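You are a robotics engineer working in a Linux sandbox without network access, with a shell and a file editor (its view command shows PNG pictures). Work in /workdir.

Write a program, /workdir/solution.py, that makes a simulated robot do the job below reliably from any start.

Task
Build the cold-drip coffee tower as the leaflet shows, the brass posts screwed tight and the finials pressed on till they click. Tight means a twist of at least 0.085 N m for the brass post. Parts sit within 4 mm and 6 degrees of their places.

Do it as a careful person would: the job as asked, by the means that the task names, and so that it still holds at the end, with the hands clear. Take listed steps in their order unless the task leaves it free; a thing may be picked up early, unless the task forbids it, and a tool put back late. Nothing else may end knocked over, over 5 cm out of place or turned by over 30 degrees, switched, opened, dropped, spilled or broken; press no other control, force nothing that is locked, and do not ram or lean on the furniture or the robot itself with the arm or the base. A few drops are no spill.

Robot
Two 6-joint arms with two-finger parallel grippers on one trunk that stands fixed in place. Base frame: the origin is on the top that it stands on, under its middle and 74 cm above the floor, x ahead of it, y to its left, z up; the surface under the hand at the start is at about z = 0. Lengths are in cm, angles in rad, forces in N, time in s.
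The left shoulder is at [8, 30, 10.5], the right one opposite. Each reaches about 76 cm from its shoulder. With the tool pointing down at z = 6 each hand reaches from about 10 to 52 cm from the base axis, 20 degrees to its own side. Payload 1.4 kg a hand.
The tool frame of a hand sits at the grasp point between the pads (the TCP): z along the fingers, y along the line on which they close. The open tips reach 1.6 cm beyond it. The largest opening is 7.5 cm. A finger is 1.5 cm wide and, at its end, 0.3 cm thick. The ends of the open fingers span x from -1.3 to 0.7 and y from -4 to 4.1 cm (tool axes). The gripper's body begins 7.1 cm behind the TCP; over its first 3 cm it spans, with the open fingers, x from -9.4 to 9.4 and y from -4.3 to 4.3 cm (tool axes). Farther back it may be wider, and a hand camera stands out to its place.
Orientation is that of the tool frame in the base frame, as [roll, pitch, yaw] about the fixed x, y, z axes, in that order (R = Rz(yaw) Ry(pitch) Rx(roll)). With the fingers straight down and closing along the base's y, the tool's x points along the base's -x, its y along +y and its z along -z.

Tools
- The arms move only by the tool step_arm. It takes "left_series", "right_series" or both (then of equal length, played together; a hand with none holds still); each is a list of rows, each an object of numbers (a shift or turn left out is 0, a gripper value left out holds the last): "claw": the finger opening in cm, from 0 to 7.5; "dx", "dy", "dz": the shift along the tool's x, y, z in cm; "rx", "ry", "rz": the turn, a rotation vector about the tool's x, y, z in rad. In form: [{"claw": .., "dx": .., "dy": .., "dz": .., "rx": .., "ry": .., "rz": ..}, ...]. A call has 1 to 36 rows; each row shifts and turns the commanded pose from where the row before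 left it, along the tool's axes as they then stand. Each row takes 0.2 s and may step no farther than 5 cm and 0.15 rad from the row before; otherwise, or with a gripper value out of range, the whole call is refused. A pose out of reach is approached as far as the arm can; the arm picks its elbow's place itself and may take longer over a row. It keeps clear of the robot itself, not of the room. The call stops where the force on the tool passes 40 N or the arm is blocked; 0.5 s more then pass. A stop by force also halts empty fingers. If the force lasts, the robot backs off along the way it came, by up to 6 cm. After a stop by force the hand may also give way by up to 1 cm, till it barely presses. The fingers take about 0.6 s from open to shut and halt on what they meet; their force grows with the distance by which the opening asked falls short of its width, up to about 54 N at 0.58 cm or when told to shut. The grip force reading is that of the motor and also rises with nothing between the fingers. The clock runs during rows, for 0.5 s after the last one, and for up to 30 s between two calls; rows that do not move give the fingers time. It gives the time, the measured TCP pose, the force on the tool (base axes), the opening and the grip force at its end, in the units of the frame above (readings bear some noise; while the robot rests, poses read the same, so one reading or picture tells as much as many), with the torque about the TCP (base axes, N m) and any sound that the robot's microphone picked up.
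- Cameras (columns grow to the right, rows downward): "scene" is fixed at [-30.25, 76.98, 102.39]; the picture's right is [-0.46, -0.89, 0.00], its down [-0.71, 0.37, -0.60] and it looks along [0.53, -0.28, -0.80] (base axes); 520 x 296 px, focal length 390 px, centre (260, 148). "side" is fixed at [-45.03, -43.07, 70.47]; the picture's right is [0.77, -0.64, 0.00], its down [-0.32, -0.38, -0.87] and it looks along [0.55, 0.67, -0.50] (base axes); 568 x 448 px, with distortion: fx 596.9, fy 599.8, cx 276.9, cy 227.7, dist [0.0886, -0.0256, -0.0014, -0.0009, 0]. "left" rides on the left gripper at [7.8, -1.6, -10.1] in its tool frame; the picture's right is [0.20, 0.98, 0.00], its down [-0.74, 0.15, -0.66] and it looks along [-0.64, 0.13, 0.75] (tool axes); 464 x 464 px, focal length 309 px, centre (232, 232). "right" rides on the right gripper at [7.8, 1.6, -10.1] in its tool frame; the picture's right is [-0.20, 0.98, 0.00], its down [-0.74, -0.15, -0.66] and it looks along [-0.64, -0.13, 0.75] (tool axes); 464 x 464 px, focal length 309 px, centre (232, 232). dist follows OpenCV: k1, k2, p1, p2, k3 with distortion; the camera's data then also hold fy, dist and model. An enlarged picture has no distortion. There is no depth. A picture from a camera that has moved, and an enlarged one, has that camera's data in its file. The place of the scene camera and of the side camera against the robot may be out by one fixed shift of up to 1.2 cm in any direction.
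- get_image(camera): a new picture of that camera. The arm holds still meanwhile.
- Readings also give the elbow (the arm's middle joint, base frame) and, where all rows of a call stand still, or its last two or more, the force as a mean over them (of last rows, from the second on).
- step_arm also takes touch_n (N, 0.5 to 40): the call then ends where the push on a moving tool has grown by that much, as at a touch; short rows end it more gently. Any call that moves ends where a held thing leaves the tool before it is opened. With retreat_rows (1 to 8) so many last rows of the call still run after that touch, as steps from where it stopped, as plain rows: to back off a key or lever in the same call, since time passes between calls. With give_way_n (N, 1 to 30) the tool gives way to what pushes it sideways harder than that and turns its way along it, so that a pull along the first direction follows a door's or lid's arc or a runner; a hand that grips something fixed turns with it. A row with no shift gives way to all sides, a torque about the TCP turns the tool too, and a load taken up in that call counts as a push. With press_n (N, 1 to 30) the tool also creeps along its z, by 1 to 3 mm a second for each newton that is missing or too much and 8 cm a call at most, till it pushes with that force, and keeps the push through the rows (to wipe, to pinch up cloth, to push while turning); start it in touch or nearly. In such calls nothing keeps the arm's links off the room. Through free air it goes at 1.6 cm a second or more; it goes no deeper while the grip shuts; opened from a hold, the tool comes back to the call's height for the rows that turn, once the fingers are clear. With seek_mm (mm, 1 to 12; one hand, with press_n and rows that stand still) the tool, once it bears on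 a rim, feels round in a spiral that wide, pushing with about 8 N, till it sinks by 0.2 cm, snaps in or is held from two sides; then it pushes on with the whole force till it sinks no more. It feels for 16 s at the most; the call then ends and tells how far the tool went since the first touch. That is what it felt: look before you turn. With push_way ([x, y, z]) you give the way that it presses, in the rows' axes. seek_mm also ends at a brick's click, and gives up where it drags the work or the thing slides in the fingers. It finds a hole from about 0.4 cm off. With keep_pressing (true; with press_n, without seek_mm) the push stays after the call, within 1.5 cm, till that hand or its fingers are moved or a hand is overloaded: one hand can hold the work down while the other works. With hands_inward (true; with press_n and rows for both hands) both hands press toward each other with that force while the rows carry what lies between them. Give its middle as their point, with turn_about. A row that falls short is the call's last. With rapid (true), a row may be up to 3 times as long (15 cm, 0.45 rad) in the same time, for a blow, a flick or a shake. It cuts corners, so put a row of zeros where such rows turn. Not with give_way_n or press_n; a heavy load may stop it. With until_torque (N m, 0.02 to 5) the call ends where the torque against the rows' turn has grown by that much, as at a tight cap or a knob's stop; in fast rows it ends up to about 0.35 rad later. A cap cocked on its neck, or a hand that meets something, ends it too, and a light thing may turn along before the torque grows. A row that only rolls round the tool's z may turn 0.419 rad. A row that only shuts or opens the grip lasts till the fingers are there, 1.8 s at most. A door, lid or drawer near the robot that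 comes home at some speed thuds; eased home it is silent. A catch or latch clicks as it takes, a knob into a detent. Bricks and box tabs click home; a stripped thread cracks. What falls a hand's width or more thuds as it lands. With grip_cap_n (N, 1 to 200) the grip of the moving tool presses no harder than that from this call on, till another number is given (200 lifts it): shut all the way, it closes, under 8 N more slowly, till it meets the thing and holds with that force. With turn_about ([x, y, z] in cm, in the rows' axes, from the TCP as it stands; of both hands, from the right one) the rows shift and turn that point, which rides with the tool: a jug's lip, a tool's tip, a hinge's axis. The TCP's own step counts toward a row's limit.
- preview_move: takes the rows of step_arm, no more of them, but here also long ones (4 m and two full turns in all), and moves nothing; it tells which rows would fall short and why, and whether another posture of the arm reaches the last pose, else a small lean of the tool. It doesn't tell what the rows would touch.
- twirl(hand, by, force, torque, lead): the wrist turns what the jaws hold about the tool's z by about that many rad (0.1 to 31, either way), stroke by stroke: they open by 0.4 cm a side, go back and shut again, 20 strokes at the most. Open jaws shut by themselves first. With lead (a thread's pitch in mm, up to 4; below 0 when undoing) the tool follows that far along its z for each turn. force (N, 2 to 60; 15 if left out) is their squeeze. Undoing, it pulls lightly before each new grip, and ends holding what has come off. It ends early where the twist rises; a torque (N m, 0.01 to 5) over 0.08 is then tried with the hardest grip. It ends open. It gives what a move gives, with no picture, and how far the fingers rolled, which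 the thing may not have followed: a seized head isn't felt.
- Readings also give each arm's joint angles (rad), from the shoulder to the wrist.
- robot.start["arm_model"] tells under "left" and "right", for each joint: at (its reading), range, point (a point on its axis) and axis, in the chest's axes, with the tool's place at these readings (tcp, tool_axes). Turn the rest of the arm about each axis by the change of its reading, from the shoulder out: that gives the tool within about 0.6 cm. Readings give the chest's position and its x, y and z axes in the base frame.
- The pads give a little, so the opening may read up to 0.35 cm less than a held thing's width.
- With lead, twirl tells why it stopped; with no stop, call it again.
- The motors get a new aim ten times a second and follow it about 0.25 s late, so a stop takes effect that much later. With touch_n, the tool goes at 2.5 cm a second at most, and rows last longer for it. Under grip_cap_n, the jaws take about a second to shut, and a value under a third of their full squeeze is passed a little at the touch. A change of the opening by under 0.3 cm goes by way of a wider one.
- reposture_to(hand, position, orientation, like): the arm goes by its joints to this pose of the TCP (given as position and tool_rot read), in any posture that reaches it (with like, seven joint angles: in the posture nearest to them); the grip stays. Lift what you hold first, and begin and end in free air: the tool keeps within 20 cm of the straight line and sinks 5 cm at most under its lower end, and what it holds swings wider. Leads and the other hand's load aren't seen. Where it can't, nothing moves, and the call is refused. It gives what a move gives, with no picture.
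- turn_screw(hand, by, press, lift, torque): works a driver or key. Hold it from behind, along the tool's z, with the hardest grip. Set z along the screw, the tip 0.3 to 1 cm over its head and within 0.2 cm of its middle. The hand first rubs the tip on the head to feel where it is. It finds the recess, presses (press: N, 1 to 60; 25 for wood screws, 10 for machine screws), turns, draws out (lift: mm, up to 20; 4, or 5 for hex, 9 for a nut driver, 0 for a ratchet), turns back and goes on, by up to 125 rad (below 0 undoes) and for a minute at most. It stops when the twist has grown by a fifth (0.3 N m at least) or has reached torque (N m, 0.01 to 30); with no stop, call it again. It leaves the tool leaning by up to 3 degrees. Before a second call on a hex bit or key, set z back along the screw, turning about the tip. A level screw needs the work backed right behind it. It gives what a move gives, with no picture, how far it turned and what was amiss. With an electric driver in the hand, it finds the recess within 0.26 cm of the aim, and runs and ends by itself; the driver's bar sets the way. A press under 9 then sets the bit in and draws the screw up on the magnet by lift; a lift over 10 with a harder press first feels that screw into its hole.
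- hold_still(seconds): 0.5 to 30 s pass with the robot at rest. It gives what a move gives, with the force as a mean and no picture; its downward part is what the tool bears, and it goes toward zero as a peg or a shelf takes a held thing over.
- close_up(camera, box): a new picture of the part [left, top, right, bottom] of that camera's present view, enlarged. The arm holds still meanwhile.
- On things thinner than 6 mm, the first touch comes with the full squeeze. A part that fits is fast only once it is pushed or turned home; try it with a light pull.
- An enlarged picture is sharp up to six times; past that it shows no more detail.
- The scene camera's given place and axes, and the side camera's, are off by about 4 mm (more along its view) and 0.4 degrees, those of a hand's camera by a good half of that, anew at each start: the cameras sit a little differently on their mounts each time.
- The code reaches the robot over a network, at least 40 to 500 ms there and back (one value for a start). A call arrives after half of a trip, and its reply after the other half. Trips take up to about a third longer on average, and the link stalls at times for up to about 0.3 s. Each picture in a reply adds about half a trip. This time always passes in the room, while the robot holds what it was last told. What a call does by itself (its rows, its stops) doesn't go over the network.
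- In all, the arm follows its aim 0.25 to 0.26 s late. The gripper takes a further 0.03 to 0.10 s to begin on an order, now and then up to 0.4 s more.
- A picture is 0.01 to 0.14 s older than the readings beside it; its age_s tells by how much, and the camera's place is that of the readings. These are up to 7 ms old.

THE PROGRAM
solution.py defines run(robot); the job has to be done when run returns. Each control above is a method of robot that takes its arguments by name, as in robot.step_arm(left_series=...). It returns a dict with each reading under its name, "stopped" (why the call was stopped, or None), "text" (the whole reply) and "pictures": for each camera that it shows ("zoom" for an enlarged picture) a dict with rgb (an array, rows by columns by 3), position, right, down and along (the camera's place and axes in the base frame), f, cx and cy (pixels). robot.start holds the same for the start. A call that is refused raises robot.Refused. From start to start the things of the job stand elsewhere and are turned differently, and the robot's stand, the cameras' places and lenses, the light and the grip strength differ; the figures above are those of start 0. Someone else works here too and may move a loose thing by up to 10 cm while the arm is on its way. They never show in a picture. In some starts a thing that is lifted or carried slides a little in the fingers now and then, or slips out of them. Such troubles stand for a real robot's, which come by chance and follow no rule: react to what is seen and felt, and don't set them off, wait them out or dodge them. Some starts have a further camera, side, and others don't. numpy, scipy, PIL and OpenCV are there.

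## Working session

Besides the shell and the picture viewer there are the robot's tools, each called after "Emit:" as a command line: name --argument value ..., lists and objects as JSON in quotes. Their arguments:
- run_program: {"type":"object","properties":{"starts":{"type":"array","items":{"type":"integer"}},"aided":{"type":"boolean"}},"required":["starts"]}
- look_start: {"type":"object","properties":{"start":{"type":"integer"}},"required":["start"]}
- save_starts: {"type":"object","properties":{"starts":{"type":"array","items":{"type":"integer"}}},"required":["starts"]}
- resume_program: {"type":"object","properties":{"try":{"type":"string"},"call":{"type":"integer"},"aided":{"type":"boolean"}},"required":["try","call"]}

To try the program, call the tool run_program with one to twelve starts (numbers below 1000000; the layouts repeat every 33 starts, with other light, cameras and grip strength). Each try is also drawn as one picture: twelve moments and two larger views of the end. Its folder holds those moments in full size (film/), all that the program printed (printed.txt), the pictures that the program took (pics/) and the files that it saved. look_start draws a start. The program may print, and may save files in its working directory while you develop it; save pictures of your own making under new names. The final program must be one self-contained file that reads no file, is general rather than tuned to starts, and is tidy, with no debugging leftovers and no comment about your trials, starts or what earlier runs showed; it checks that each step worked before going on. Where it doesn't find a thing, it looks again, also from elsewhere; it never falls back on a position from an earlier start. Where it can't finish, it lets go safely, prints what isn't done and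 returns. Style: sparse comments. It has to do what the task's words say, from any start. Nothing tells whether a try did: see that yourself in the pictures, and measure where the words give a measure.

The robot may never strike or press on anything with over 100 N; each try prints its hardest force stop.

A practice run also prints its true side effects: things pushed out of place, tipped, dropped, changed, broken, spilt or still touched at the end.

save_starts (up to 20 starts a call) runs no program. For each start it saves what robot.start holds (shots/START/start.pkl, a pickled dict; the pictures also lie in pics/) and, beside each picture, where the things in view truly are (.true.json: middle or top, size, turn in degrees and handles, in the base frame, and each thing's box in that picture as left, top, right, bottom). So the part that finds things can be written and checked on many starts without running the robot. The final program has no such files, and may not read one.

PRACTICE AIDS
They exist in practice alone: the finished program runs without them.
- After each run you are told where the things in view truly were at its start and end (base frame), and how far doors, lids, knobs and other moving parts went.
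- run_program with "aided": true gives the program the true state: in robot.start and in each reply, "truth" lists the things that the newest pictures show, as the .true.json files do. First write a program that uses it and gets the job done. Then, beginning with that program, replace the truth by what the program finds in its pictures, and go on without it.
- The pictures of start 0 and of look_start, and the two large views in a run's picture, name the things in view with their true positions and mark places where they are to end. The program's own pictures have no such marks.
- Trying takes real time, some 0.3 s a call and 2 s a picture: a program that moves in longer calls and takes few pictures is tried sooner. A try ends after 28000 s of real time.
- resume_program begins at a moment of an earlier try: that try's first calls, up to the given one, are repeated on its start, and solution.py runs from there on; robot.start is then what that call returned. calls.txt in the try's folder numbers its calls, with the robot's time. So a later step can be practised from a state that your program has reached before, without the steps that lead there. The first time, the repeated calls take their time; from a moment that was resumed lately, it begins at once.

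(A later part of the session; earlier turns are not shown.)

View /workdir/my/a.png

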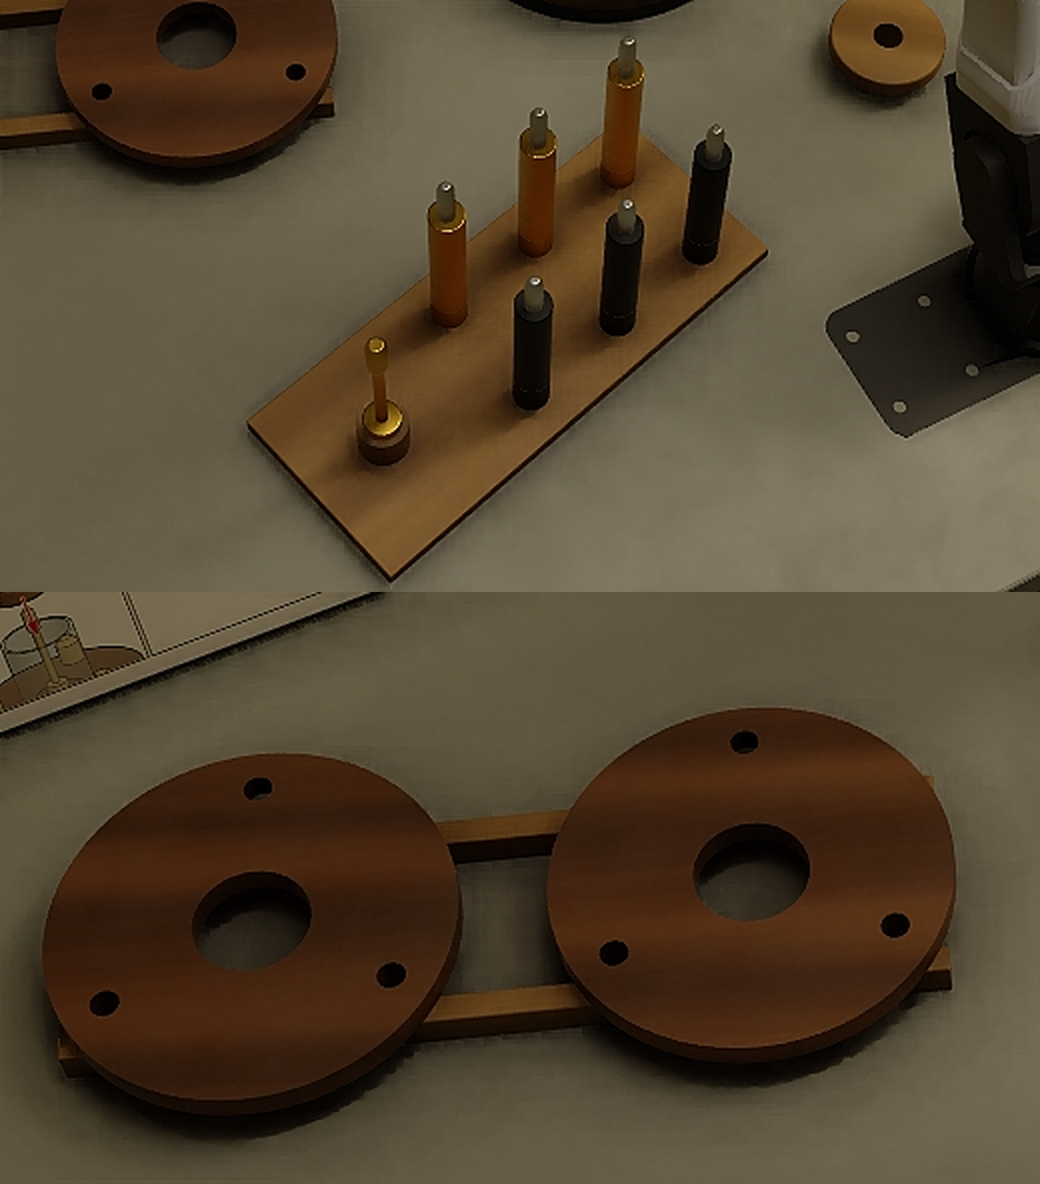

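```bash
cd /workdir; cat > solution.py <<'E'
import numpy as np, pickle, time, os, sys
from scipy.spatial.transform import Rotation as Rot
LOG=[]
def call(robot,name,**kw):
    t=time.time()
    r=getattr(robot,name)(**kw)
    LOG.append((name,kw,r))
    print(name,'real %.2f'%(time.time()-t),'t',r.get('time_s'),'pics',list(r.get('pictures',{}).keys()),r.get('left_position'),r.get('left_tool_rot'),r.get('left_contact_force'),r.get('stopped'))
    return r
def run(robot):
    print(os.getcwd(), os.cpu_count(), sys.version)
    r=call(robot,'step_arm',left_series=[{'dz':-3}]*4)
    print(r['text'])
    for i in range(3): r=call(robot,'step_arm',left_series=[{}])
    for ax in ['dx','dy','dz']:
        for s in [1,-1]:
            for i in range(6): r=call(robot,'step_arm',left_series=[{ax:0.1*s}])
    for ax in ['rx','ry','rz']:
        for s in [1,-1]:
            for i in range(4): r=call(robot,'step_arm',left_series=[{ax:0.01*s}])
    r=call(robot,'hold_still',seconds=2)
    print(r['text'])
    r=call(robot,'get_image',camera='left')
    print(r['text'], r.keys())
    r=call(robot,'close_up',camera='left',box=[116,0,348,232])
    print(r['text'], r.keys())
    r=call(robot,'preview_move',left_series=[{'dz':-10},{'dz':-10},{'dz':-10},{'dz':-10}])
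    print(r)
    pickle.dump(LOG,open('log.pkl','wb'))
E
```

```text
(no output)
```

Emit:
run_program --starts '[0]' --aided true

```text
start 0: the program ran to its end; ended at 65 s after 68 calls; force stops 0; side effects: none; picture: runs/005_start0/film.png
truly, at the start (base frame, cm): tall glass beaker middle [45.0, 17.7, 3.7], turned -52.0 degrees; beaker collar middle [9.2, 7.0, 0.9], turned -1.0 degrees; narrow coffee glass middle [24.2, -3.6, 3.3], turned 74.0 degrees; stemmed steel filter middle [36.9, -0.5, 1.9], turned -89.0 degrees; steel drip spreader middle [26.6, 19.1, 0.9], turned -132.0 degrees; wide water glass middle [34.6, 8.7, 3.6], turned -28.0 degrees; wooden water lid middle [20.7, 29.1, 0.9], turned 51.0 degrees; brass drip valve middle [13.1, 60.9, 5.8], turned -75.0 degrees; round deck middle [36.1, 60.1, 1.9], turned -111.0 degrees; round deck middle [42.1, 76.0, 1.9], turned -111.0 degrees; black post middle [14.9, 43.3, 6.3], turned -75.0 degrees; black post middle [13.5, 48.6, 6.3], turned -75.0 degrees; black post middle [12.1, 53.9, 6.3], turned -75.0 degrees; brass post middle [20.3, 44.8, 6.7], turned -75.0 degrees; brass finial middle [35.5, 25.3, 1.1], turned -102.0 degrees; brass post middle [18.9, 50.1, 6.7], turned -75.0 degrees
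truly, at the end (base frame, cm): tall glass beaker middle [45.0, 17.7, 3.7], turned -52.0 degrees; beaker collar middle [9.2, 7.0, 0.9], turned -1.0 degrees; narrow coffee glass middle [24.2, -3.6, 3.3], turned 74.0 degrees; stemmed steel filter middle [36.9, -0.5, 1.9], turned -89.0 degrees; steel drip spreader middle [26.6, 19.1, 0.9], turned -132.0 degrees; wide water glass middle [34.6, 8.7, 3.6], turned -28.0 degrees; wooden water lid middle [20.7, 29.1, 0.9], turned 51.0 degrees; brass drip valve middle [13.1, 60.9, 5.8], turned -75.0 degrees; round deck middle [36.1, 60.1, 1.9], turned -111.0 degrees; round deck middle [42.1, 76.0, 1.9], turned -111.0 degrees; black post middle [14.9, 43.3, 6.3], turned -75.0 degrees; black post middle [13.5, 48.6, 6.3], turned -75.0 degrees; black post middle [12.1, 53.9, 6.3], turned -75.0 degrees; brass post middle [20.3, 44.8, 6.7], turned -75.0 degrees; brass finial middle [35.5, 25.3, 1.1], turned -102.0 degrees; brass post middle [18.9, 50.1, 6.7], turned -75.0 degrees
 fall short: row 1, 2, 3, 4 (row 1: joint 4 at its end (1 is at the shoulder); short by 8.8 cm and 0.0 rad; no clear posture reaches the last pose from here)', 'left hand would fall short': 'row 1, 2, 3, 4 (row 1: joint 4 at its end (1 is at the shoulder); short by 8.8 cm and 0.0 rad; no clear posture reaches the last pose from here)', 'truth': [{'name': 'tall glass beaker', 'centre': [45.0, 17.7, 3.7], 'size': [5.6, 5.6, 7.4], 'yaw': -52.0, 'tilt': 0, 'foot_top_z': [0.0, 7.4]}, {'name': 'beaker collar', 'centre': [9.2, 7.0, 0.9], 'size': [5.6, 5.6, 1.7], 'yaw': -1.0, 'tilt': 0, 'foot_top_z': [0.0, 1.7]}, {'name': 'narrow coffee glass', 'centre': [24.2, -3.6, 3.3], 'size': [4.8, 4.8, 6.6], 'yaw': 74.0, 'tilt': 0, 'foot_top_z': [0.0, 6.6]}, {'name': 'stemmed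 steel filter', 'centre': [36.9, -0.5, 1.9], 'size': [4.0, 4.0, 3.7], 'yaw': -89.0, 'tilt': 0, 'foot_top_z': [0.0, 3.7]}, {'name': 'steel drip spreader', 'centre': [26.6, 19.1, 0.9], 'size': [4.8, 4.8, 1.7], 'yaw': -132.0, 'tilt': 0, 'foot_top_z': [0.0, 1.7]}, {'name': 'wide water glass', 'centre': [34.6, 8.7, 3.6], 'size': [5.8, 5.8, 7.2], 'yaw': -28.0, 'tilt': 0, 'foot_top_z': [0.0, 7.2]}, {'name': 'wooden water lid', 'centre': [20.7, 29.1, 0.9], 'size': [5.8, 5.8, 1.7], 'yaw': 51.0, 'tilt': 0, 'foot_top_z': [0.0, 1.7]}, {'name': 'brass drip valve', 'centre': [13.1, 60.9, 5.8], 'size': [1.8, 1.8, 9.4], 'yaw': -75.0, 'tilt': 0, 'foot_top_z': [1.1, 10.5]}, {'name': 'round deck', 'centre': [36.1, 60.1, 1.9], 'size': [14.0, 14.0, 1.0], 'yaw': -111.0, 'tilt': 0, 'foot_top_z': [1.4, 2.4]}, {'name': 'round deck', 'centre': [42.1, 76.0, 1.9], 'size': [14.0, 14.0, 1.0], 'yaw': -111.0, 'tilt': 0, 'foot_top_z': [1.4, 2.4]}, {'name': 'black post', 'centre': [14.9, 43.3, 6.3], 'size': [1.7, 1.7, 11.0], 'yaw': -75.0, 'tilt': 0, 'foot_top_z': [0.8, 11.8]}, {'name': 'black post', 'centre': [13.5, 48.6, 6.3], 'size': [1.7, 1.7, 11.0], 'yaw': -75.0, 'tilt': 0, 'foot_top_z': [0.8, 11.8]}, {'name': 'black post', 'centre': [12.1, 53.9, 6.3], 'size': [1.7, 1.7, 11.0], 'yaw': -75.0, 'tilt': 0, 'foot_top_z': [0.8, 11.8]}, {'name': 'brass post', 'centre': [20.3, 44.8, 6.7], 'size': [1.7, 1.7, 11.8], 'yaw': -75.0, 'tilt': 0, 'foot_top_z': [0.8, 12.6]}, {'name': 'brass finial', 'centre': [35.5, 25.3, 1.1], 'size': [1.8, 1.8, 2.2], 'yaw': -102.0, 'tilt': 0, 'foot_top_z': [0.0, 2.2]}, {'name': 'brass post', 'centre': [18.9, 50.1, 6.7], 'size': [1.7, 1.7, 11.8], 'yaw': -75.0, 'tilt': 0, 'foot_top_z': [0.8, 12.6]}], 'pictures': {}}
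```

```bash
cd /workdir; cat runs/005*/printed.txt | cut -c1-260
```

```text
/workdir/runs/005_start0 2 3.13.15 (main, Aug  5 2026, 12:25:43) [GCC 15.3.0]
step_arm real 1.10 t 0.9 pics [] [40.31, 29.67, 15.49] [-3.132, 0.03, -3.133] [-5.5, 0.2, -1.7] None
time_s: 0.9
left_position: [40.31, 29.67, 15.49]
left_tool_rot: [-3.132, 0.03, -3.133]
left_contact_force: [-5.5, 0.2, -1.7]
left_wrist_torque: [0.02, -0.04, 0.03]
left_width: 7.5
left_finger_force: 0.0
left_joint angles: [0.003, 0.443, 0.0, 1.157, 1.511, 1.562, 0.012]
left_elbow: [19.17, 30.0, 34.34]
left hand out of reach, approached as far as the arm can: row 1 (row 1: joint 4 at its end (1 is at the shoulder); short by 0.8 cm and 0.0 rad)
right_position: [39.95, -29.65, 13.02]
right_tool_rot: [3.135, 0.007, 3.133]
right_contact_force: [0.6, 0.4, 1.0]
right_wrist_torque: [-0.01, 0.03, -0.03]
right_width: 7.52
right_finger_force: 0.1
right_joint angles: [0.005, 0.435, 0.0, 1.271, 1.429, 1.564, 0.014]
right_elbow: [18.89, -29.98, 34.54]
left joints allow a turn about the tool's z of: [2.094, -2.094]
chest position: [0.0, 0.01, 10.51]
chest axes: [[1.0, 0.0, 0.0], [0.0, 1.0, 0.0], [0.0, 0.0, 1.0]]
step_arm real 0.89 t 1.8 pics [] [40.05, 29.71, 15.59] [-3.133, 0.019, -3.133] [-5.2, -0.7, -1.0] None
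step_arm real 0.88 t 2.8 pics [] [40.06, 29.71, 15.59] [-3.133, 0.019, -3.133] [-4.1, -1.4, -1.9] None
step_arm real 1.02 t 3.8 pics [] [40.06, 29.71, 15.59] [-3.133, 0.019, -3.131] [-5.2, -0.6, -2.0] None
step_arm real 1.01 t 4.7 pics [] [40.07, 29.66, 15.59] [-3.133, 0.019, -3.133] [0.4, 0.5, 1.9] None
step_arm real 0.92 t 5.6 pics [] [39.85, 29.63, 15.44] [-3.133, 0.012, -3.133] [4.4, 0.2, 1.4] None
step_arm real 1.44 t 6.6 pics [] [39.81, 29.59, 15.43] [-3.133, 0.011, -3.135] [5.6, -0.4, 1.9] None
step_arm real 0.90 t 7.5 pics [] [39.58, 29.62, 15.41] [-3.133, 0.007, -3.135] [5.3, 0.0, 1.5] None
step_arm real 0.97 t 8.4 pics [] [39.38, 29.6, 15.41] [-3.133, 0.003, -3.135] [3.6, -0.4, 1.9] None
step_arm real 0.92 t 9.4 pics [] [39.2, 29.66, 15.43] [-3.133, 0.002, -3.133] [5.8, -0.7, 0.7] None
step_arm real 0.80 t 10.3 pics [] [39.29, 29.73, 15.52] [-3.133, 0.005, -3.131] [-2.8, -0.8, -2.2] None
step_arm real 0.80 t 11.3 pics [] [39.37, 29.68, 15.56] [-3.133, 0.009, -3.133] [-3.3, 0.1, -2.6] None
step_arm real 1.26 t 12.3 pics [] [39.38, 29.68, 15.56] [-3.133, 0.009, -3.133] [-4.2, -0.1, -2.4] None
step_arm real 0.77 t 13.2 pics [] [39.54, 29.64, 15.55] [-3.133, 0.01, -3.133] [-4.9, 0.2, -2.1] None
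step_arm real 0.75 t 14.1 pics [] [39.85, 29.69, 15.64] [-3.133, 0.017, -3.132] [-5.6, 0.5, -1.5] None
step_arm real 0.71 t 15.1 pics [] [39.9, 29.68, 15.59] [-3.133, 0.017, -3.132] [-5.4, 1.1, -2.6] None
step_arm real 0.74 t 16.0 pics [] [39.9, 29.71, 15.6] [-3.133, 0.017, -3.132] [-4.3, 0.6, -2.3] None
step_arm real 0.94 t 16.9 pics [] [39.97, 29.82, 15.64] [-3.133, 0.019, -3.129] [-3.8, 0.0, -2.2] None
step_arm real 1.14 t 17.9 pics [] [40.0, 29.88, 15.67] [-3.133, 0.019, -3.126] [-4.7, -0.3, -2.8] None
step_arm real 0.92 t 18.9 pics [] [39.97, 30.0, 15.64] [-3.133, 0.017, -3.126] [0.3, -0.1, 1.1] None
step_arm real 0.71 t 19.9 pics [] [39.94, 30.1, 15.59] [-3.133, 0.016, -3.126] [1.8, -1.3, 0.8] None
step_arm real 0.69 t 20.8 pics [] [39.85, 30.22, 15.52] [-3.133, 0.012, -3.126] [2.4, -0.3, 0.4] None
step_arm real 0.90 t 21.7 pics [] [39.86, 30.2, 15.52] [-3.133, 0.012, -3.128] [-1.6, 0.2, -1.1] None
step_arm real 0.74 t 22.6 pics [] [39.88, 30.03, 15.53] [-3.133, 0.012, -3.131] [-3.7, 1.7, -3.2] None
step_arm real 1.05 t 23.6 pics [] [39.89, 30.03, 15.53] [-3.133, 0.012, -3.131] [-3.9, 0.6, -2.3] None
step_arm real 0.72 t 24.5 pics [] [39.92, 29.97, 15.55] [-3.133, 0.014, -3.133] [-4.2, 0.7, -2.0] None
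step_arm real 0.78 t 25.4 pics [] [39.95, 29.78, 15.57] [-3.133, 0.014, -3.138] [0.7, 0.0, 0.8] None
step_arm real 0.73 t 26.4 pics [] [39.92, 29.74, 15.54] [-3.133, 0.014, -3.138] [1.7, 0.1, 1.3] None
step_arm real 0.78 t 27.3 pics [] [39.92, 29.74, 15.54] [-3.133, 0.014, -3.14] [1.2, -0.3, 1.8] None
step_arm real 0.73 t 28.3 pics [] [39.75, 29.7, 15.36] [-3.133, 0.005, -3.14] [2.8, 0.7, 1.5] None
step_arm real 1.30 t 29.2 pics [] [39.76, 29.73, 15.33] [-3.133, 0.005, -3.14] [-1.2, 0.3, -0.1] None
step_arm real 0.91 t 30.2 pics [] [39.82, 29.78, 15.27] [-3.133, 0.007, -3.138] [1.1, -0.5, 1.1] None
step_arm real 0.75 t 31.2 pics [] [39.77, 29.74, 15.08] [-3.133, 0.005, -3.138] [2.0, 1.0, 2.1] None
step_arm real 0.89 t 32.1 pics [] [39.8, 29.8, 15.01] [-3.133, 0.004, -3.138] [2.3, 0.6, 2.8] None
step_arm real 0.86 t 33.1 pics [] [39.8, 29.77, 15.03] [-3.133, 0.005, -3.138] [1.8, 0.1, -0.4] None
step_arm real 0.89 t 34.1 pics [] [39.8, 29.77, 15.03] [-3.133, 0.005, -3.138] [2.4, -0.6, 0.3] None
step_arm real 1.25 t 35.0 pics [] [39.83, 29.73, 15.07] [-3.133, 0.007, -3.138] [-1.2, 0.3, -2.9] None
step_arm real 0.74 t 36.0 pics [] [39.96, 29.74, 15.23] [-3.133, 0.014, -3.138] [-2.4, 1.0, -1.7] None
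step_arm real 0.68 t 36.9 pics [] [39.94, 29.72, 15.27] [-3.133, 0.014, -3.14] [-2.1, 0.5, -1.8] None
step_arm real 0.91 t 38.0 pics [] [39.99, 29.71, 15.44] [-3.133, 0.017, -3.14] [-0.5, -1.1, -1.1] None
step_arm real 0.95 t 38.9 pics [] [39.98, 29.8, 15.53] [-3.131, 0.018, -3.137] [-1.4, 0.2, -1.6] None
step_arm real 0.74 t 39.8 pics [] [39.98, 29.77, 15.52] [-3.124, 0.018, -3.134] [-0.3, -0.1, -0.7] None
step_arm real 1.43 t 40.9 pics [] [40.0, 29.74, 15.53] [-3.115, 0.018, -3.131] [-0.9, -0.6, -1.1] None
step_arm real 0.67 t 41.8 pics [] [39.96, 29.72, 15.49] [-3.103, 0.016, -3.126] [4.0, -0.8, 1.7] None
step_arm real 0.80 t 42.8 pics [] [40.0, 29.62, 15.58] [-3.103, 0.019, -3.13] [2.0, 0.2, 1.0] None
step_arm real 0.71 t 43.7 pics [] [40.02, 29.59, 15.55] [-3.107, 0.019, -3.133] [0.5, 1.4, 0.0] None
step_arm real 0.94 t 44.6 pics [] [39.94, 29.61, 15.51] [-3.112, 0.015, -3.135] [4.1, 0.0, 2.4] None
step_arm real 0.80 t 45.6 pics [] [39.94, 29.63, 15.49] [-3.125, 0.016, -3.14] [3.8, -0.6, 1.7] None
step_arm real 1.11 t 46.6 pics [] [39.97, 29.65, 15.47] [-3.126, 0.016, -3.138] [-0.7, 0.6, 0.7] None
step_arm real 0.68 t 47.5 pics [] [39.97, 29.65, 15.46] [-3.126, 0.016, -3.138] [-0.1, 0.2, 0.2] None
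step_arm real 0.83 t 48.5 pics [] [39.93, 29.6, 15.38] [-3.128, 0.012, -3.138] [0.0, 0.6, 1.7] None
step_arm real 0.72 t 49.4 pics [] [39.92, 29.59, 15.37] [-3.128, 0.011, -3.138] [0.3, 1.4, 1.6] None
step_arm real 0.74 t 50.4 pics [] [39.92, 29.59, 15.36] [-3.128, 0.011, -3.138] [0.7, 0.6, 0.4] None
step_arm real 0.82 t 51.3 pics [] [39.65, 29.57, 15.14] [-3.129, 0.003, -3.136] [3.8, 0.5, 1.7] None
step_arm real 1.24 t 52.2 pics [] [39.61, 29.55, 15.21] [-3.13, 0.016, -3.138] [3.5, 1.1, 1.2] None
step_arm real 0.89 t 53.2 pics [] [39.67, 29.64, 15.19] [-3.128, 0.023, -3.134] [5.1, 0.5, 1.7] None
step_arm real 0.92 t 54.1 pics [] [39.63, 29.56, 15.19] [-3.129, 0.024, -3.138] [4.5, 0.5, 1.2] None
step_arm real 0.87 t 55.0 pics [] [39.64, 29.6, 15.19] [-3.129, 0.025, 3.138] [1.7, 0.3, 0.7] None
step_arm real 0.99 t 56.0 pics [] [39.65, 29.64, 15.2] [-3.129, 0.025, 3.129] [2.4, 0.9, 1.0] None
step_arm real 0.99 t 56.9 pics [] [39.64, 29.62, 15.2] [-3.129, 0.025, 3.121] [5.9, 0.6, 1.6] None
step_arm real 1.23 t 57.9 pics [] [39.63, 29.63, 15.2] [-3.129, 0.026, 3.121] [5.0, 0.7, 1.7] None
step_arm real 0.81 t 58.8 pics [] [39.63, 29.64, 15.2] [-3.129, 0.028, 3.122] [5.1, 0.1, 1.5] None
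step_arm real 1.00 t 59.8 pics [] [39.63, 29.65, 15.21] [-3.129, 0.028, 3.129] [5.3, 0.3, 2.1] None
step_arm real 0.91 t 60.8 pics [] [39.64, 29.66, 15.22] [-3.13, 0.03, 3.138] [5.1, -0.6, 1.4] None
hold_still real 2.02 t 63.6 pics [] [39.63, 29.65, 15.22] [-3.13, 0.03, 3.14] [4.1, -0.7, 1.8] None
time_s: 63.6
left_position: [39.63, 29.65, 15.22]
left_tool_rot: [-3.13, 0.03, 3.14]
left_contact_force: [4.1, -0.7, 1.8]
left_mean force: [4.69, 0.08, 1.94]
left_wrist_torque: [-0.05, 0.07, 0.01]
left_width: 7.5
left_finger_force: 0.0
left_joint angles: [0.003, 0.408, 0.0, 1.216, 1.485, 1.559, 0.002]
left_elbow: [18.83, 29.9, 34.66]
right_position: [39.94, -29.65, 13.01]
right_tool_rot: [3.135, 0.007, 3.133]
right_contact_force: [0.1, 1.2, -0.3]
right_mean force: [0.1, 0.14, -0.03]
right_wrist_torque: [0.02, -0.02, -0.03]
right_width: 7.52
right_finger_force: 0.1
right_joint angles: [0.005, 0.435, 0.0, 1.272, 1.429, 1.564, 0.014]
right_elbow: [18.89, -29.98, 34.54]
chest position: [0.0, 0.01, 10.51]
chest axes: [[1.0, 0.0, 0.0], [0.0, 1.0, 0.0], [0.0, 0.0, 1.0]]
get_image real 1.53 t None pics ['left'] None None None None
taken dict_keys(['stopped', 'text', 'taken', 'truth', 'pictures'])
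close_up real 1.10 t None pics ['zoom'] None None None None
2.00 times; it has an f, cx and cy of its own dict_keys(['stopped', 'text', '2.00 times; it has an f, cx and cy of its own', 'truth', 'pictures'])
preview_move real 0.57 t None pics [] None None None None
{'stopped': None, 'text': 'left hand would fall short: row 1, 2, 3, 4 (row 1: joint 4 at its end (1 is at the shoulder); short by 8.8 cm and 0.0 rad; no clear posture reaches the last pose from here)', 'left hand would fall short': 'row 1, 2, 3, 4 (row 1: join
```

```bash
cd /workdir; cat > my/kin.py <<'E'
import numpy as np, pickle
from scipy.spatial.transform import Rotation as Rot
d=pickle.load(open('/workdir/shots/0/start.pkl','rb'))
def rodr(a,t):
    a=np.asarray(a,float); a=a/np.linalg.norm(a)
    K=np.array([[0,-a[2],a[1]],[a[2],0,-a[0]],[-a[1],a[0],0]])
    return np.eye(3)+np.sin(t)*K+(1-np.cos(t))*K@K
IDX=[0,1,3,4,5,6]
class Arm:
    def __init__(s,start,side):
        m=start['arm_model'][side]
        s.at=np.array(m['at'])[IDX]; s.lim=np.array(m['range'])[IDX]
        s.pt=np.array(m['point'])[IDX]+[0,0,10.5]; s.ax=np.array(m['axis'])[IDX]
        s.tcp=np.array(m['tcp'])+[0,0,10.5]; s.R=np.array(m['tool_axes']).T
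    def fk(s,q,full=False):
        R=np.eye(3);t=np.zeros(3);P=[];A=[]
        for i in range(6):
            P.append(R@s.pt[i]+t);A.append(R@s.ax[i])
            Ri=rodr(s.ax[i],q[i]-s.at[i])
            t=t+R@(s.pt[i]-Ri@s.pt[i]);R=R@Ri
        if full: return R@s.tcp+t,R@s.R,np.array(P),np.array(A)
        return R@s.tcp+t,R@s.R
if __name__=='__main__':
    np.set_printoptions(precision=3,suppress=True,linewidth=150)
    for st in [0,1,7,15]:
      d=pickle.load(open(f'/workdir/shots/{st}/start.pkl','rb'))
      for side in ['left','right']:
        a=Arm(d,side)
        p,R,P,A=a.fk([0,0,np.pi/2,0,np.pi/2,0],True)
        print(st,side,p,R.ravel());print(P.ravel());print(A.ravel())
    a=Arm(pickle.load(open('/workdir/shots/0/start.pkl','rb')),'left')
    import itertools
    # planar workspace
    for pitch in [-15,0,10,20,30,45,60,75,90]:
        best={}
        for q2 in np.linspace(*a.lim[1],140):
            for q3 in np.linspace(*a.lim[2],140):
                q4=np.pi-np.radians(pitch)-q2-q3
                if not a.lim[3][0]<q4<a.lim[3][1]: continue
                p,R=a.fk([0,q2,q3,q4,np.pi/2,0])
                r=int(round((p[0]-6)/4)*4)
                b=best.setdefault(r,[99,-99]);b[0]=min(b[0],p[2]);b[1]=max(b[1],p[2])
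        print(pitch,' '.join(f'{r}:[{max(best[r][0],-1):.0f},{best[r][1]:.0f}]' for r in sorted(best) if r>=0 and best[r][1]>0))
E
python3 my/kin.py
```

```text
0 left [56.526 30.003 38.509] [ 0.  0.  1.  0.  1.  0. -1. -0.  0.]
[ 6.    30.     6.41   8.    29.999 10.5    7.998 29.997 36.906 32.493 29.996 42.902 39.889 30.003 46.857 43.424 30.006 42.905]
[ 0.  0. -1. -0.  1.  0. -0.  1. -0. -0.  1. -0. -0. -0.  1. -1. -0. -0.]
0 right [ 56.535 -29.994  38.498] [-0. -0.  1. -0.  1.  0. -1. -0. -0.]
[  6.    -30.      6.41    8.    -29.998  10.5     7.998 -29.995  36.897  32.505 -30.     42.899  39.903 -29.997  46.846  43.435 -29.996  42.891]
[ 0.  0.  1. -0.  1.  0. -0.  1.  0. -0.  1.  0. -0. -0. -1.  1.  0. -0.]
1 left [56.519 30.002 38.502] [-0. -0.  1.  0.  1.  0. -1.  0. -0.]
[ 6.    30.     6.41   7.998 29.994 10.5    7.998 30.001 36.899 32.494 29.999 42.9   39.894 29.999 46.856 43.424 29.996 42.909]
[ 0.  0. -1. -0.  1.  0. -0.  1. -0. -0.  1. -0.  0.  0.  1. -1. -0.  0.]
1 right [ 56.536 -30.004  38.507] [ 0. -0.  1.  0.  1.  0. -1. -0.  0.]
[  6.    -30.      6.41    8.    -29.999  10.5     8.003 -30.002  36.906  32.502 -30.     42.904  39.896 -29.999  46.849  43.432 -30.     42.897]
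[ 0.  0.  1.  0.  1.  0.  0.  1. -0.  0.  1.  0.  0. -0. -1.  1.  0.  0.]
7 left [56.532 29.997 38.489] [-0. -0.  1.  0.  1.  0. -1.  0. -0.]
[ 6.    30.     6.41   7.998 29.997 10.5    7.997 30.    36.903 32.501 30.002 42.901 39.904 30.    46.848 43.431 29.997 42.898]
[ 0.  0. -1. -0.  1.  0. -0.  1. -0. -0.  1. -0.  0.  0.  1. -1. -0.  0.]
7 right [ 56.53  -30.003  38.505] [-0. -0.  1. -0.  1. -0. -1. -0. -0.]
[  6.    -30.      6.41    8.    -29.996  10.5     8.004 -29.997  36.903  32.495 -29.997  42.903  39.898 -29.998  46.861  43.425 -29.996  42.91 ]
[ 0.  0.  1. -0.  1.  0. -0.  1.  0. -0.  1. -0. -0. -0. -1.  1. -0. -0.]
15 left [56.53  29.997 38.501] [-0.  0.  1. -0.  1. -0. -1.  0. -0.]
[ 6.    30.     6.41   8.001 29.999 10.5    7.995 29.999 36.908 32.496 30.    42.904 39.898 29.998 46.852 43.427 29.995 42.905]
[ 0.  0. -1.  0.  1.  0.  0.  1.  0.  0.  1.  0.  0.  0.  1. -1.  0.  0.]
15 right [ 56.527 -30.001  38.51 ] [ 0. -0.  1. -0.  1.  0. -1.  0.  0.]
[  6.    -30.      6.41    7.995 -30.001  10.5     8.001 -29.993  36.902  32.496 -29.995  42.912  39.898 -29.997  46.861  43.426 -29.994  42.917]
[ 0.  0.  1. -0.  1.  0. -0.  1. -0. -0.  1.  0.  0.  0. -1.  1.  0.  0.]
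-15 0:[-1,8] 4:[-1,11] 8:[-1,12] 12:[-1,13] 16:[-1,13] 20:[-1,13] 24:[-1,13] 28:[-1,12] 32:[-1,10] 36:[-1,6] 40:[-1,2]
0 0:[-1,8] 4:[-1,12] 8:[-1,14] 12:[-1,16] 16:[-1,18] 20:[-1,18] 24:[-1,18] 28:[-1,18] 32:[-1,17] 36:[-1,15] 40:[-1,12] 44:[-1,9] 48:[-1,3]
10 0:[-1,7] 4:[-1,13] 8:[-1,16] 12:[-1,19] 16:[-1,21] 20:[-1,21] 24:[-1,22] 28:[-1,22] 32:[-1,21] 36:[-1,20] 40:[-1,18] 44:[-1,16] 48:[-1,11] 52:[-1,4]
20 0:[-1,5] 4:[-1,15] 8:[-1,18] 12:[-1,22] 16:[-1,24] 20:[-1,25] 24:[-1,26] 28:[-1,26] 32:[-1,26] 36:[-1,25] 40:[-1,24] 44:[-1,21] 48:[-1,18] 52:[-1,13] 56:[-1,6]
30 4:[1,16] 8:[-1,22] 12:[-1,25] 16:[-1,28] 20:[-1,29] 24:[-1,30] 28:[-1,31] 32:[-1,31] 36:[-1,30] 40:[-1,29] 44:[-1,27] 48:[-1,24] 52:[-1,20] 56:[-1,15] 60:[-1,7]
45 4:[11,22] 8:[6,29] 12:[-1,32] 16:[-1,34] 20:[-1,37] 24:[-1,37] 28:[-1,38] 32:[-1,38] 36:[-1,37] 40:[-1,36] 44:[-1,35] 48:[-1,32] 52:[-1,29] 56:[-1,25] 60:[-1,20] 64:[-1,13] 68:[-1,3]
60 4:[18,31] 8:[15,37] 12:[12,40] 16:[4,43] 20:[3,44] 24:[1,45] 28:[-1,45] 32:[-1,45] 36:[-1,44] 40:[-1,43] 44:[-1,42] 48:[-1,40] 52:[-1,37] 56:[-1,34] 60:[-1,30] 64:[-1,25] 68:[-1,19] 72:[-1,10]
75 0:[26,37] 4:[25,42] 8:[23,46] 12:[20,49] 16:[16,50] 20:[8,51] 24:[8,52] 28:[6,52] 32:[-0,51] 36:[-1,51] 40:[-1,50] 44:[-1,48] 48:[-1,47] 52:[-1,45] 56:[-1,42] 60:[-1,39] 64:[-1,35] 68:[-1,30] 72:[-1,24] 76:[-1,13]
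90 0:[32,49] 4:[32,53] 8:[30,55] 12:[28,56] 16:[25,57] 20:[19,58] 24:[14,58] 28:[14,58] 32:[9,58] 36:[8,57] 40:[7,56] 44:[5,55] 48:[3,54] 52:[-1,52] 56:[-1,49] 60:[-1,47] 64:[-1,43] 68:[-1,39] 72:[-1,33] 76:[-1,25]
```

```bash
cd /workdir; df -h . | tail -1; ls runs/005_start0/pics; du -sh runs/005_start0; mkdir -p dev; cat > dev/base.py <<'E'
import numpy as np, pickle, time, cv2
from scipy.spatial.transform import Rotation
np.set_printoptions(precision=3,suppress=True,linewidth=170)
def rot(v): return cv2.Rodrigues(np.asarray(v,float).reshape(3))[0]
def logr(R): return Rotation.from_matrix(R).as_rotvec()
def rx(a): c,s=np.cos(a),np.sin(a); return np.array([[1,0,0],[0,c,-s],[0,s,c]])
def ry(a): c,s=np.cos(a),np.sin(a); return np.array([[c,0,s],[0,1,0],[-s,0,c]])
def rz(a): c,s=np.cos(a),np.sin(a); return np.array([[c,-s,0],[s,c,0],[0,0,1]])
def T(R=np.eye(3),p=(0,0,0)):
    M=np.eye(4);M[:3,:3]=R;M[:3,3]=p;return M
def inv(M): return T(M[:3,:3].T,-M[:3,:3].T@M[:3,3])
R0=np.array([[0,0,1.],[0,1,0],[-1,0,0]])
SG={'left':1,'right':-1}
L1=26.4;L2=np.hypot(24.5,6);B2=np.arctan2(6,24.5)
def canon(side,q):
    s=SG[side];return np.array([-s*q[0],q[1],q[3]-np.pi/2,q[4],s*(q[5]-np.pi/2),-s*q[6]])
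LIM={'left':np.array([[-3.019,2.583],[-1.535,2.059],[-1.535,1.483],[-1.535,1.535],[-1.535,1.535],[-2.059,2.059]])}
LIM['right']=LIM['left'].copy();LIM['right'][0]=[-2.583,3.019]
def fk(side,a,full=False):
    R=rz(a[0]);p=np.array([6,30*SG[side],10.5])+R@[2,0,0];P=[p]
    R=R@ry(a[1]);p=p+R@[0,0,L1];P.append(p)
    R=R@ry(a[2]);p=p+R@[24.5,0,6];P.append(p)
    R=R@ry(a[3]);p=p+R@[7.4,0,0];P.append(p)
    R=R@rz(a[4])@rx(a[5])@R0;p=p+R@[4.4,0,16.63]
    return (T(R,p),np.array(P)) if full else T(R,p)
def ik(side,M):
    R=M[:3,:3];w=M[:3,3]-R@[4.4,0,16.63]-[6,30*SG[side],10.5]
    a0=np.arctan2(w[1],w[0]);N=rz(-a0)@R@R0.T
    a4=np.arcsin(np.clip(N[1,0],-1,1));ph=np.arctan2(-N[2,0],N[0,0]);a5=np.arctan2(-N[1,2],N[1,1])
    u=np.hypot(w[0],w[1])-2-7.4*np.cos(ph);v=w[2]+7.4*np.sin(ph);d=np.hypot(u,v)
    c=(L1**2+d*d-L2**2)/(2*L1*d)
    if abs(c)>1:return None
    a1=np.arctan2(u,v)-np.arccos(c)
    e=np.arctan2(-(v-L1*np.cos(a1)),u-L1*np.sin(a1))+B2
    return np.array([a0,a1,e-a1,ph-e,a4,a5])
def margin(side,a): return -9 if a is None else min((a-LIM[side][:,0]).min(),(LIM[side][:,1]-a).min())
def tool(p,head,pitch,roll=0):
    return T(rz(head)@ry(np.pi/2-pitch)@rx(roll)@R0,p)
def radial(side,p): return np.arctan2(p[1]-30*SG[side],p[0]-6)
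def readpose(r,side): return T(Rotation.from_euler('xyz',r[side+'_tool_rot']).as_matrix(),r[side+'_position'])
def campose(p): return T(np.array([p['right'],p['down'],p['along']]).T,p['position'])
class Bot:
    def __init__(s,robot):
        s.robot=robot;s.r=robot.start;s.n=0;s.log=[];s.cmd={k:readpose(s.r,k) for k in SG};s.truth=robot.start.get('truth')
    def call(s,name,tag=None,**kw):
        r=getattr(s.robot,name)(**kw);s.n+=1
        if 'left_position' in r:s.r=r
        s.truth=r.get('truth')
        e={k:v for k,v in r.items() if k!='pictures'};e['pics']={k:{a:b for a,b in v.items() if a!='rgb'} for k,v in r.get('pictures',{}).items()}
        s.log.append(dict(n=s.n,name=name,tag=tag,kw=kw,r=e,last={k:v for k,v in s.r.items() if k not in('pictures','truth','text')},cmd=dict(s.cmd)))
        return r
    def save(s): pickle.dump(s.log,open('log.pkl','wb'))
    def pose(s,side): return readpose(s.r,side)
    def q(s,side): return canon(side,s.r[side+'_joint angles'])
    def rows(s,side,poses,claw=None):
        out=[];A=s.cmd[side]
        for B in poses:
            D=inv(A)@B;w=logr(D[:3,:3]);A=B
            row=dict(zip(('dx','dy','dz','rx','ry','rz'),map(float,[*D[:3,3],*w])))
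            if claw is not None:row['claw']=claw
            out.append(row)
        s.cmd[side]=A
        return out
    def play(s,side,poses,claw=None,**kw):
        for i in range(0,len(poses),36):
            r=s.call('step_arm',**{side+'_series':s.rows(side,poses[i:i+36],claw)},**kw)
            if r['stopped'] or 'out of reach' in r['text']:
                print('STOP',r['stopped'],[l for l in r['text'].split('\n') if 'reach' in l]);s.cmd[side]=s.pose(side);break
        return r
    def path(s,f,step=3.5,turn=0.13):
        u=np.linspace(0,1,41);Ps=[f(x) for x in u]
        c=np.r_[0,np.cumsum([max(np.linalg.norm(B[:3,3]-A[:3,3])/step,np.linalg.norm(logr(A[:3,:3].T@B[:3,:3]))/turn,1e-9) for A,B in zip(Ps,Ps[1:])])]
        n=int(np.ceil(c[-1]));w=np.r_[0.5,np.ones(max(n-1,0)),0.5,0.2] if c[-1]>0.6 else np.ones(1)
        return [f(x) for x in np.interp(np.cumsum(w)/w.sum()*c[-1],c,u)]
    def movej(s,side,M,claw=None,**kw):
        a=ik(side,s.cmd[side]);b=ik(side,M)
        assert margin(side,b)>0,(b,M)
        return s.play(side,s.path(lambda u:fk(side,a+(b-a)*u)),claw,**kw)
    def movel(s,side,M,claw=None,step=3.0,**kw):
        A=s.cmd[side];w=logr(A[:3,:3].T@M[:3,:3])
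        return s.play(side,s.path(lambda u:T(A[:3,:3]@rot(w*u),A[:3,3]+(M[:3,3]-A[:3,3])*u),step),claw,**kw)
    def err(s,side):
        A=s.cmd[side];B=s.pose(side)
        return np.r_[B[:3,3]-A[:3,3],np.degrees(logr(B[:3,:3]@A[:3,:3].T))]
    def pic(s,cam,box=None,tag=None):
        if box is None:return s.call('get_image',tag,camera=cam)['pictures'][cam]
        return s.call('close_up',tag,camera=cam,box=[int(b) for b in box])['pictures']['zoom']
def proj(p,X):
    c=(np.asarray(X,float)-p['position'])@np.array([p['right'],p['down'],p['along']]).T
    return c[...,:2]/c[...,2:]*p['f']+[p['cx'],p['cy']]
E
cat > /tmp/t.py <<'E'
import sys;sys.path.insert(0,'/workdir/dev')
from base import *
for st in [0,1,7,15]:
    d=pickle.load(open(f'/workdir/shots/{st}/start.pkl','rb'))
    for side in SG:
        a=canon(side,d['arm_model'][side]['at']);M=readpose(d,side)
        print(fk(side,a)[:3,3]-M[:3,3],logr(fk(side,a)[:3,:3]@M[:3,:3].T),ik(side,M)-a)
        C=inv(M)@campose(d['pictures'][side]);print('  cam',C[:3].T.ravel())
print(tool([0,0,0],0,0))
E
python3 /tmp/t.py
```

```text
/dev/vda        252G  1.5G   80G   2% /
000_left.json
000_left.png
000_right.json
000_right.png
000_scene.json
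000_scene.png
000_side.json
000_side.png
077_left.json
077_left.png
078_zoom.json
078_zoom.png
6.5M	runs/005_start0
[ 0.008 -0.022 -0.001] [ 0.  0. -0.] [ 0.001 -0.001  0.001 -0.    -0.     0.001]
  cam [  0.204   0.979  -0.     -0.738   0.153  -0.658  -0.644   0.134   0.753   7.833  -1.569 -10.078]
[ 0.008 -0.016  0.031] [ 0.001 -0.    -0.001] [ 0.001 -0.     0.002 -0.001 -0.001  0.   ]
  cam [ -0.203   0.979  -0.002  -0.738  -0.154  -0.657  -0.644  -0.132   0.754   7.833   1.628 -10.055]
[-0.007  0.004  0.004] [ 0.001 -0.001  0.001] [-0.001  0.001 -0.001  0.001  0.001 -0.   ]
  cam [  0.204   0.979  -0.     -0.738   0.153  -0.657  -0.643   0.134   0.754   7.844  -1.539 -10.077]
[0.023 0.004 0.002] [ 0.    -0.001  0.   ] [-0.     0.     0.     0.001 -0.     0.   ]
  cam [ -0.202   0.979  -0.     -0.738  -0.153  -0.657  -0.643  -0.133   0.754   7.791   1.674 -10.02 ]
[ 0.006  0.015 -0.01 ] [-0.  0. -0.] [ 0.    -0.001  0.001 -0.    -0.     0.   ]
  cam [  0.202   0.979   0.001  -0.739   0.153  -0.656  -0.643   0.131   0.755   7.847  -1.543 -10.069]
[ 0.023 -0.007 -0.007] [-0.    -0.001 -0.   ] [ 0.    -0.     0.     0.001  0.    -0.   ]
  cam [ -0.204   0.979   0.001  -0.738  -0.153  -0.658  -0.644  -0.135   0.753   7.811   1.64  -10.02 ]
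[ 0.003 -0.018 -0.01 ] [-0.    -0.     0.001] [ 0.     0.    -0.001  0.     0.     0.001]
  cam [  0.204   0.979  -0.001  -0.738   0.153  -0.657  -0.643   0.135   0.754   7.866  -1.71  -10.054]
[0.005 0.001 0.012] [-0.     0.001 -0.   ] [ 0.    -0.001  0.002 -0.001 -0.    -0.   ]
  cam [ -0.202   0.979  -0.001  -0.739  -0.153  -0.656  -0.643  -0.132   0.754   7.814   1.61  -10.06 ]
[[-1.  0.  0.  0.]
 [ 0.  1.  0.  0.]
 [-0.  0. -1.  0.]
 [ 0.  0.  0.  1.]]
```

```bash
cd /workdir; cat > dev/tour1.py <<'E'
def run(robot):
    b=Bot(robot)
    tr={}
    for t in robot.start['truth']: tr.setdefault(t['name'],[]).append(np.array(t['centre']))
    side='left'
    C=inv(readpose(robot.start,side))@campose(robot.start['pictures'][side])
    def look(name,X,p,pitch,roll=0,zooms=(3.5,)):
        M=tool(p,radial(side,p),np.radians(pitch),np.radians(roll))
        if margin(side,ik(side,M))<0.02: print('skip',name,p,pitch,ik(side,M));return
        b.movej(side,M);print(name,b.err(side),b.r['left_contact_force'])
        pic=b.pic(side,tag=name)
        for x in X:
            u,v=proj(pic,x[:3]);h=min(232,max(39,x[3]*309/np.linalg.norm(x[:3]-pic['position'])+14))
            u=np.clip(u,h,464-h);v=np.clip(v,h,464-h)
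            b.pic(side,[u-h,v-h,u+h,v+h],tag=name+'_z')
    def pol(a,r,z): return np.array([6+r*np.cos(np.radians(a)),30+r*np.sin(np.radians(a)),z])
    O=lambda n,i=0,r=3.5:np.r_[tr[n][i],r]
    base=np.array([32.5,38.,2,8])
    look('base1',[base],pol(16,33,15),0)
    look('base2',[base],pol(16,27,16),0)
    look('base3',[base,O('brass finial',0,1.5)],pol(5,33,14),0,30)
    look('base4',[base],pol(16,24,22),20)
    look('base5',[base],pol(20,36,28),30,-25)
    look('deck1',[O('round deck',0,8)],pol(45,44,16),15)
    look('deck2',[O('round deck',1,8)],pol(50,50,17),25)
    look('rack1',[O('brass post',0,7),O('black post',2,7),O('brass drip valve',0,6)],pol(65,31,21),15)
    look('rack2',[O('brass post',1,7),O('brass drip valve',0,6)],pol(65,18,21),15)
    look('rack3',[O('brass post',1,7),O('brass drip valve',0,6)],pol(75,38,19),10,20)
    look('lid',[O('wooden water lid')],pol(0,22,16),0)
    look('spr',[O('steel drip spreader'),O('brass finial',0,1.5)],pol(-25,28,15),0)
    look('beaker',[O('tall glass beaker',0,5),O('wide water glass',0,5)],pol(-25,41,16),10)
    look('beaker2',[O('tall glass beaker',0,5),O('wide water glass',0,5),O('steel drip spreader')],pol(-25,22,14),5)
    look('narrow',[O('narrow coffee glass',0,5),O('stemmed steel filter')],pol(-52,42,16),10)
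    look('narrow2',[O('narrow coffee glass',0,5),O('stemmed steel filter')],pol(-52,24,14),5)
    look('collar',[O('beaker collar')],pol(-70,26,15),0,-20)
    b.save()
E
cat dev/base.py dev/tour1.py > solution.py
```

```text
(no output)
```

Emit:
run_program --starts '[0]' --aided true

```text
start 0: the program ran to its end; ended at 47 s after 54 calls; force stops 0; side effects: none; picture: runs/006_start0/film.png
truly, at the start (base frame, cm): tall glass beaker middle [45.0, 17.7, 3.7], turned -52.0 degrees; beaker collar middle [9.2, 7.0, 0.9], turned -1.0 degrees; narrow coffee glass middle [24.2, -3.6, 3.3], turned 74.0 degrees; stemmed steel filter middle [36.9, -0.5, 1.9], turned -89.0 degrees; steel drip spreader middle [26.6, 19.1, 0.9], turned -132.0 degrees; wide water glass middle [34.6, 8.7, 3.6], turned -28.0 degrees; wooden water lid middle [20.7, 29.1, 0.9], turned 51.0 degrees; brass drip valve middle [13.1, 60.9, 5.8], turned -75.0 degrees; round deck middle [36.1, 60.1, 1.9], turned -111.0 degrees; round deck middle [42.1, 76.0, 1.9], turned -111.0 degrees; black post middle [14.9, 43.3, 6.3], turned -75.0 degrees; black post middle [13.5, 48.6, 6.3], turned -75.0 degrees; black post middle [12.1, 53.9, 6.3], turned -75.0 degrees; brass post middle [20.3, 44.8, 6.7], turned -75.0 degrees; brass finial middle [35.5, 25.3, 1.1], turned -102.0 degrees; brass post middle [18.9, 50.1, 6.7], turned -75.0 degrees
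truly, at the end (base frame, cm): tall glass beaker middle [45.0, 17.7, 3.7], turned -52.0 degrees; beaker collar middle [9.2, 7.0, 0.9], turned -1.0 degrees; narrow coffee glass middle [24.2, -3.6, 3.3], turned 74.0 degrees; stemmed steel filter middle [36.9, -0.5, 1.9], turned -89.0 degrees; steel drip spreader middle [26.6, 19.1, 0.9], turned -132.0 degrees; wide water glass middle [34.6, 8.7, 3.6], turned -28.0 degrees; wooden water lid middle [20.7, 29.1, 0.9], turned 51.0 degrees; brass drip valve middle [13.1, 60.9, 5.8], turned -75.0 degrees; round deck middle [36.1, 60.1, 1.9], turned -111.0 degrees; round deck middle [42.1, 76.0, 1.9], turned -111.0 degrees; black post middle [14.9, 43.3, 6.3], turned -75.0 degrees; black post middle [13.5, 48.6, 6.3], turned -75.0 degrees; black post middle [12.1, 53.9, 6.3], turned -75.0 degrees; brass post middle [20.3, 44.8, 6.7], turned -75.0 degrees; brass finial middle [35.5, 25.3, 1.1], turned -102.0 degrees; brass post middle [18.9, 50.1, 6.7], turned -75.0 degrees
base1 [ 0.168 -0.046 -0.1   -0.079 -0.261  0.306] [-0.3, 0.5, -1.1]
base2 [-0.114 -0.042  0.09  -0.231  0.47   0.306] [3.2, 0.6, 2.1]
base3 [-0.314 -0.186  0.1   -0.196  0.342  0.788] [-2.4, 0.9, -0.1]
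base4 [-0.25   0.005 -0.07  -0.03   0.828 -0.714] [2.8, 0.7, 2.8]
base5 [ 0.071  0.097  0.1    0.94  -0.386 -0.418] [-3.7, -2.2, -3.9]
deck1 [ 0.217 -0.033  0.15  -0.037 -0.787  0.424] [-2.4, -2.4, -1.4]
deck2 [-0.189 -0.442  0.06  -0.553  0.083  0.091] [-3.5, -4.2, -1.2]
rack1 [-0.031 -0.186 -0.16  -0.755  0.252  0.271] [1.8, 3.3, 2.9]
rack2 [ 0.113  0.176 -0.02   0.13  -0.157  0.671] [1.3, 1.4, 2.6]
skip rack3 [15.835 66.705 19.   ] 10 [ 1.271  0.5   -0.655  1.551  0.007  0.311]
lid [-0.21  -0.02   0.09  -0.377  0.402 -0.205] [-2.5, 1.0, -2.2]
spr [-0.177  0.023  0.07  -0.171  0.524 -0.357] [-2.9, 3.1, -2.7]
beaker [ 0.171 -0.233  0.09  -0.54  -0.409 -0.244] [-4.4, 2.1, -2.4]
beaker2 [-0.169  0.038  0.1   -0.009  0.464 -0.204] [0.8, 0.2, -0.2]
skip narrow [31.858 -3.096 16.   ] 10 [-0.908  0.691 -0.841  1.546 -0.     0.   ]
narrow2 [-0.126  0.182 -0.12   0.303  0.568 -0.195] [-0.9, 2.5, -2.4]
collar [ 0.087 -0.148 -0.03  -0.755  0.014 -0.743] [-1.0, 3.7, -2.5]
```

```bash
cd /workdir; ls runs/006*/pics | grep png | tr '\n' ' '
```

```text
000_left.png 000_right.png 000_scene.png 000_side.png 002_left.png 003_zoom.png 005_left.png 006_zoom.png 009_left.png 010_zoom.png 011_zoom.png 013_left.png 014_zoom.png 017_left.png 018_zoom.png 020_left.png 021_zoom.png 024_left.png 025_zoom.png 027_left.png 028_zoom.png 029_zoom.png 030_zoom.png 033_left.png 034_zoom.png 035_zoom.png 037_left.png 038_zoom.png 041_left.png 042_zoom.png 043_zoom.png 045_left.png 046_zoom.png 047_zoom.png 050_left.png 051_zoom.png 052_zoom.png 053_zoom.png 055_left.png 056_zoom.png 057_zoom.png 060_left.png 061_zoom.png 
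```

```bash
cd /workdir; cat > my/m.py <<'E'
import sys,glob,cv2,numpy as np
# usage: m.py out cols size files...
out,cols,size=sys.argv[1],int(sys.argv[2]),int(sys.argv[3]);fs=sys.argv[4:]
rows=(len(fs)+cols-1)//cols
ims=[]
for f in fs:
    im=cv2.imread(f);s=size/im.shape[1]
    im=cv2.resize(im,None,fx=s,fy=s,interpolation=cv2.INTER_AREA if s<1 else cv2.INTER_CUBIC)
    cv2.putText(im,f.split('/')[-1][:-4],(3,14),0,0.5,(0,255,255),1);ims.append(im)
h=max(i.shape[0] for i in ims)
M=np.zeros((rows*h,cols*size,3),np.uint8)
for j,im in enumerate(ims): M[j//cols*h:j//cols*h+im.shape[0],j%cols*size:j%cols*size+im.shape[1]]=im[:,:size]
cv2.imwrite(out,M)
E
P=runs/006_start0/pics; python3 my/m.py my/a.png 4 464 $P/{002_left,003_zoom,013_left,014_zoom,020_left,021_zoom,027_left,028_zoom,029_zoom,030_zoom,033_left,035_zoom}.png;  python3 my/m.py my/b.png 4 464 $P/{038_zoom,042_zoom,043_zoom,045_left,046_zoom,047_zoom,050_left,051_zoom,052_zoom,056_zoom,057_zoom,061_zoom}.png
```

```text
(no output)
```

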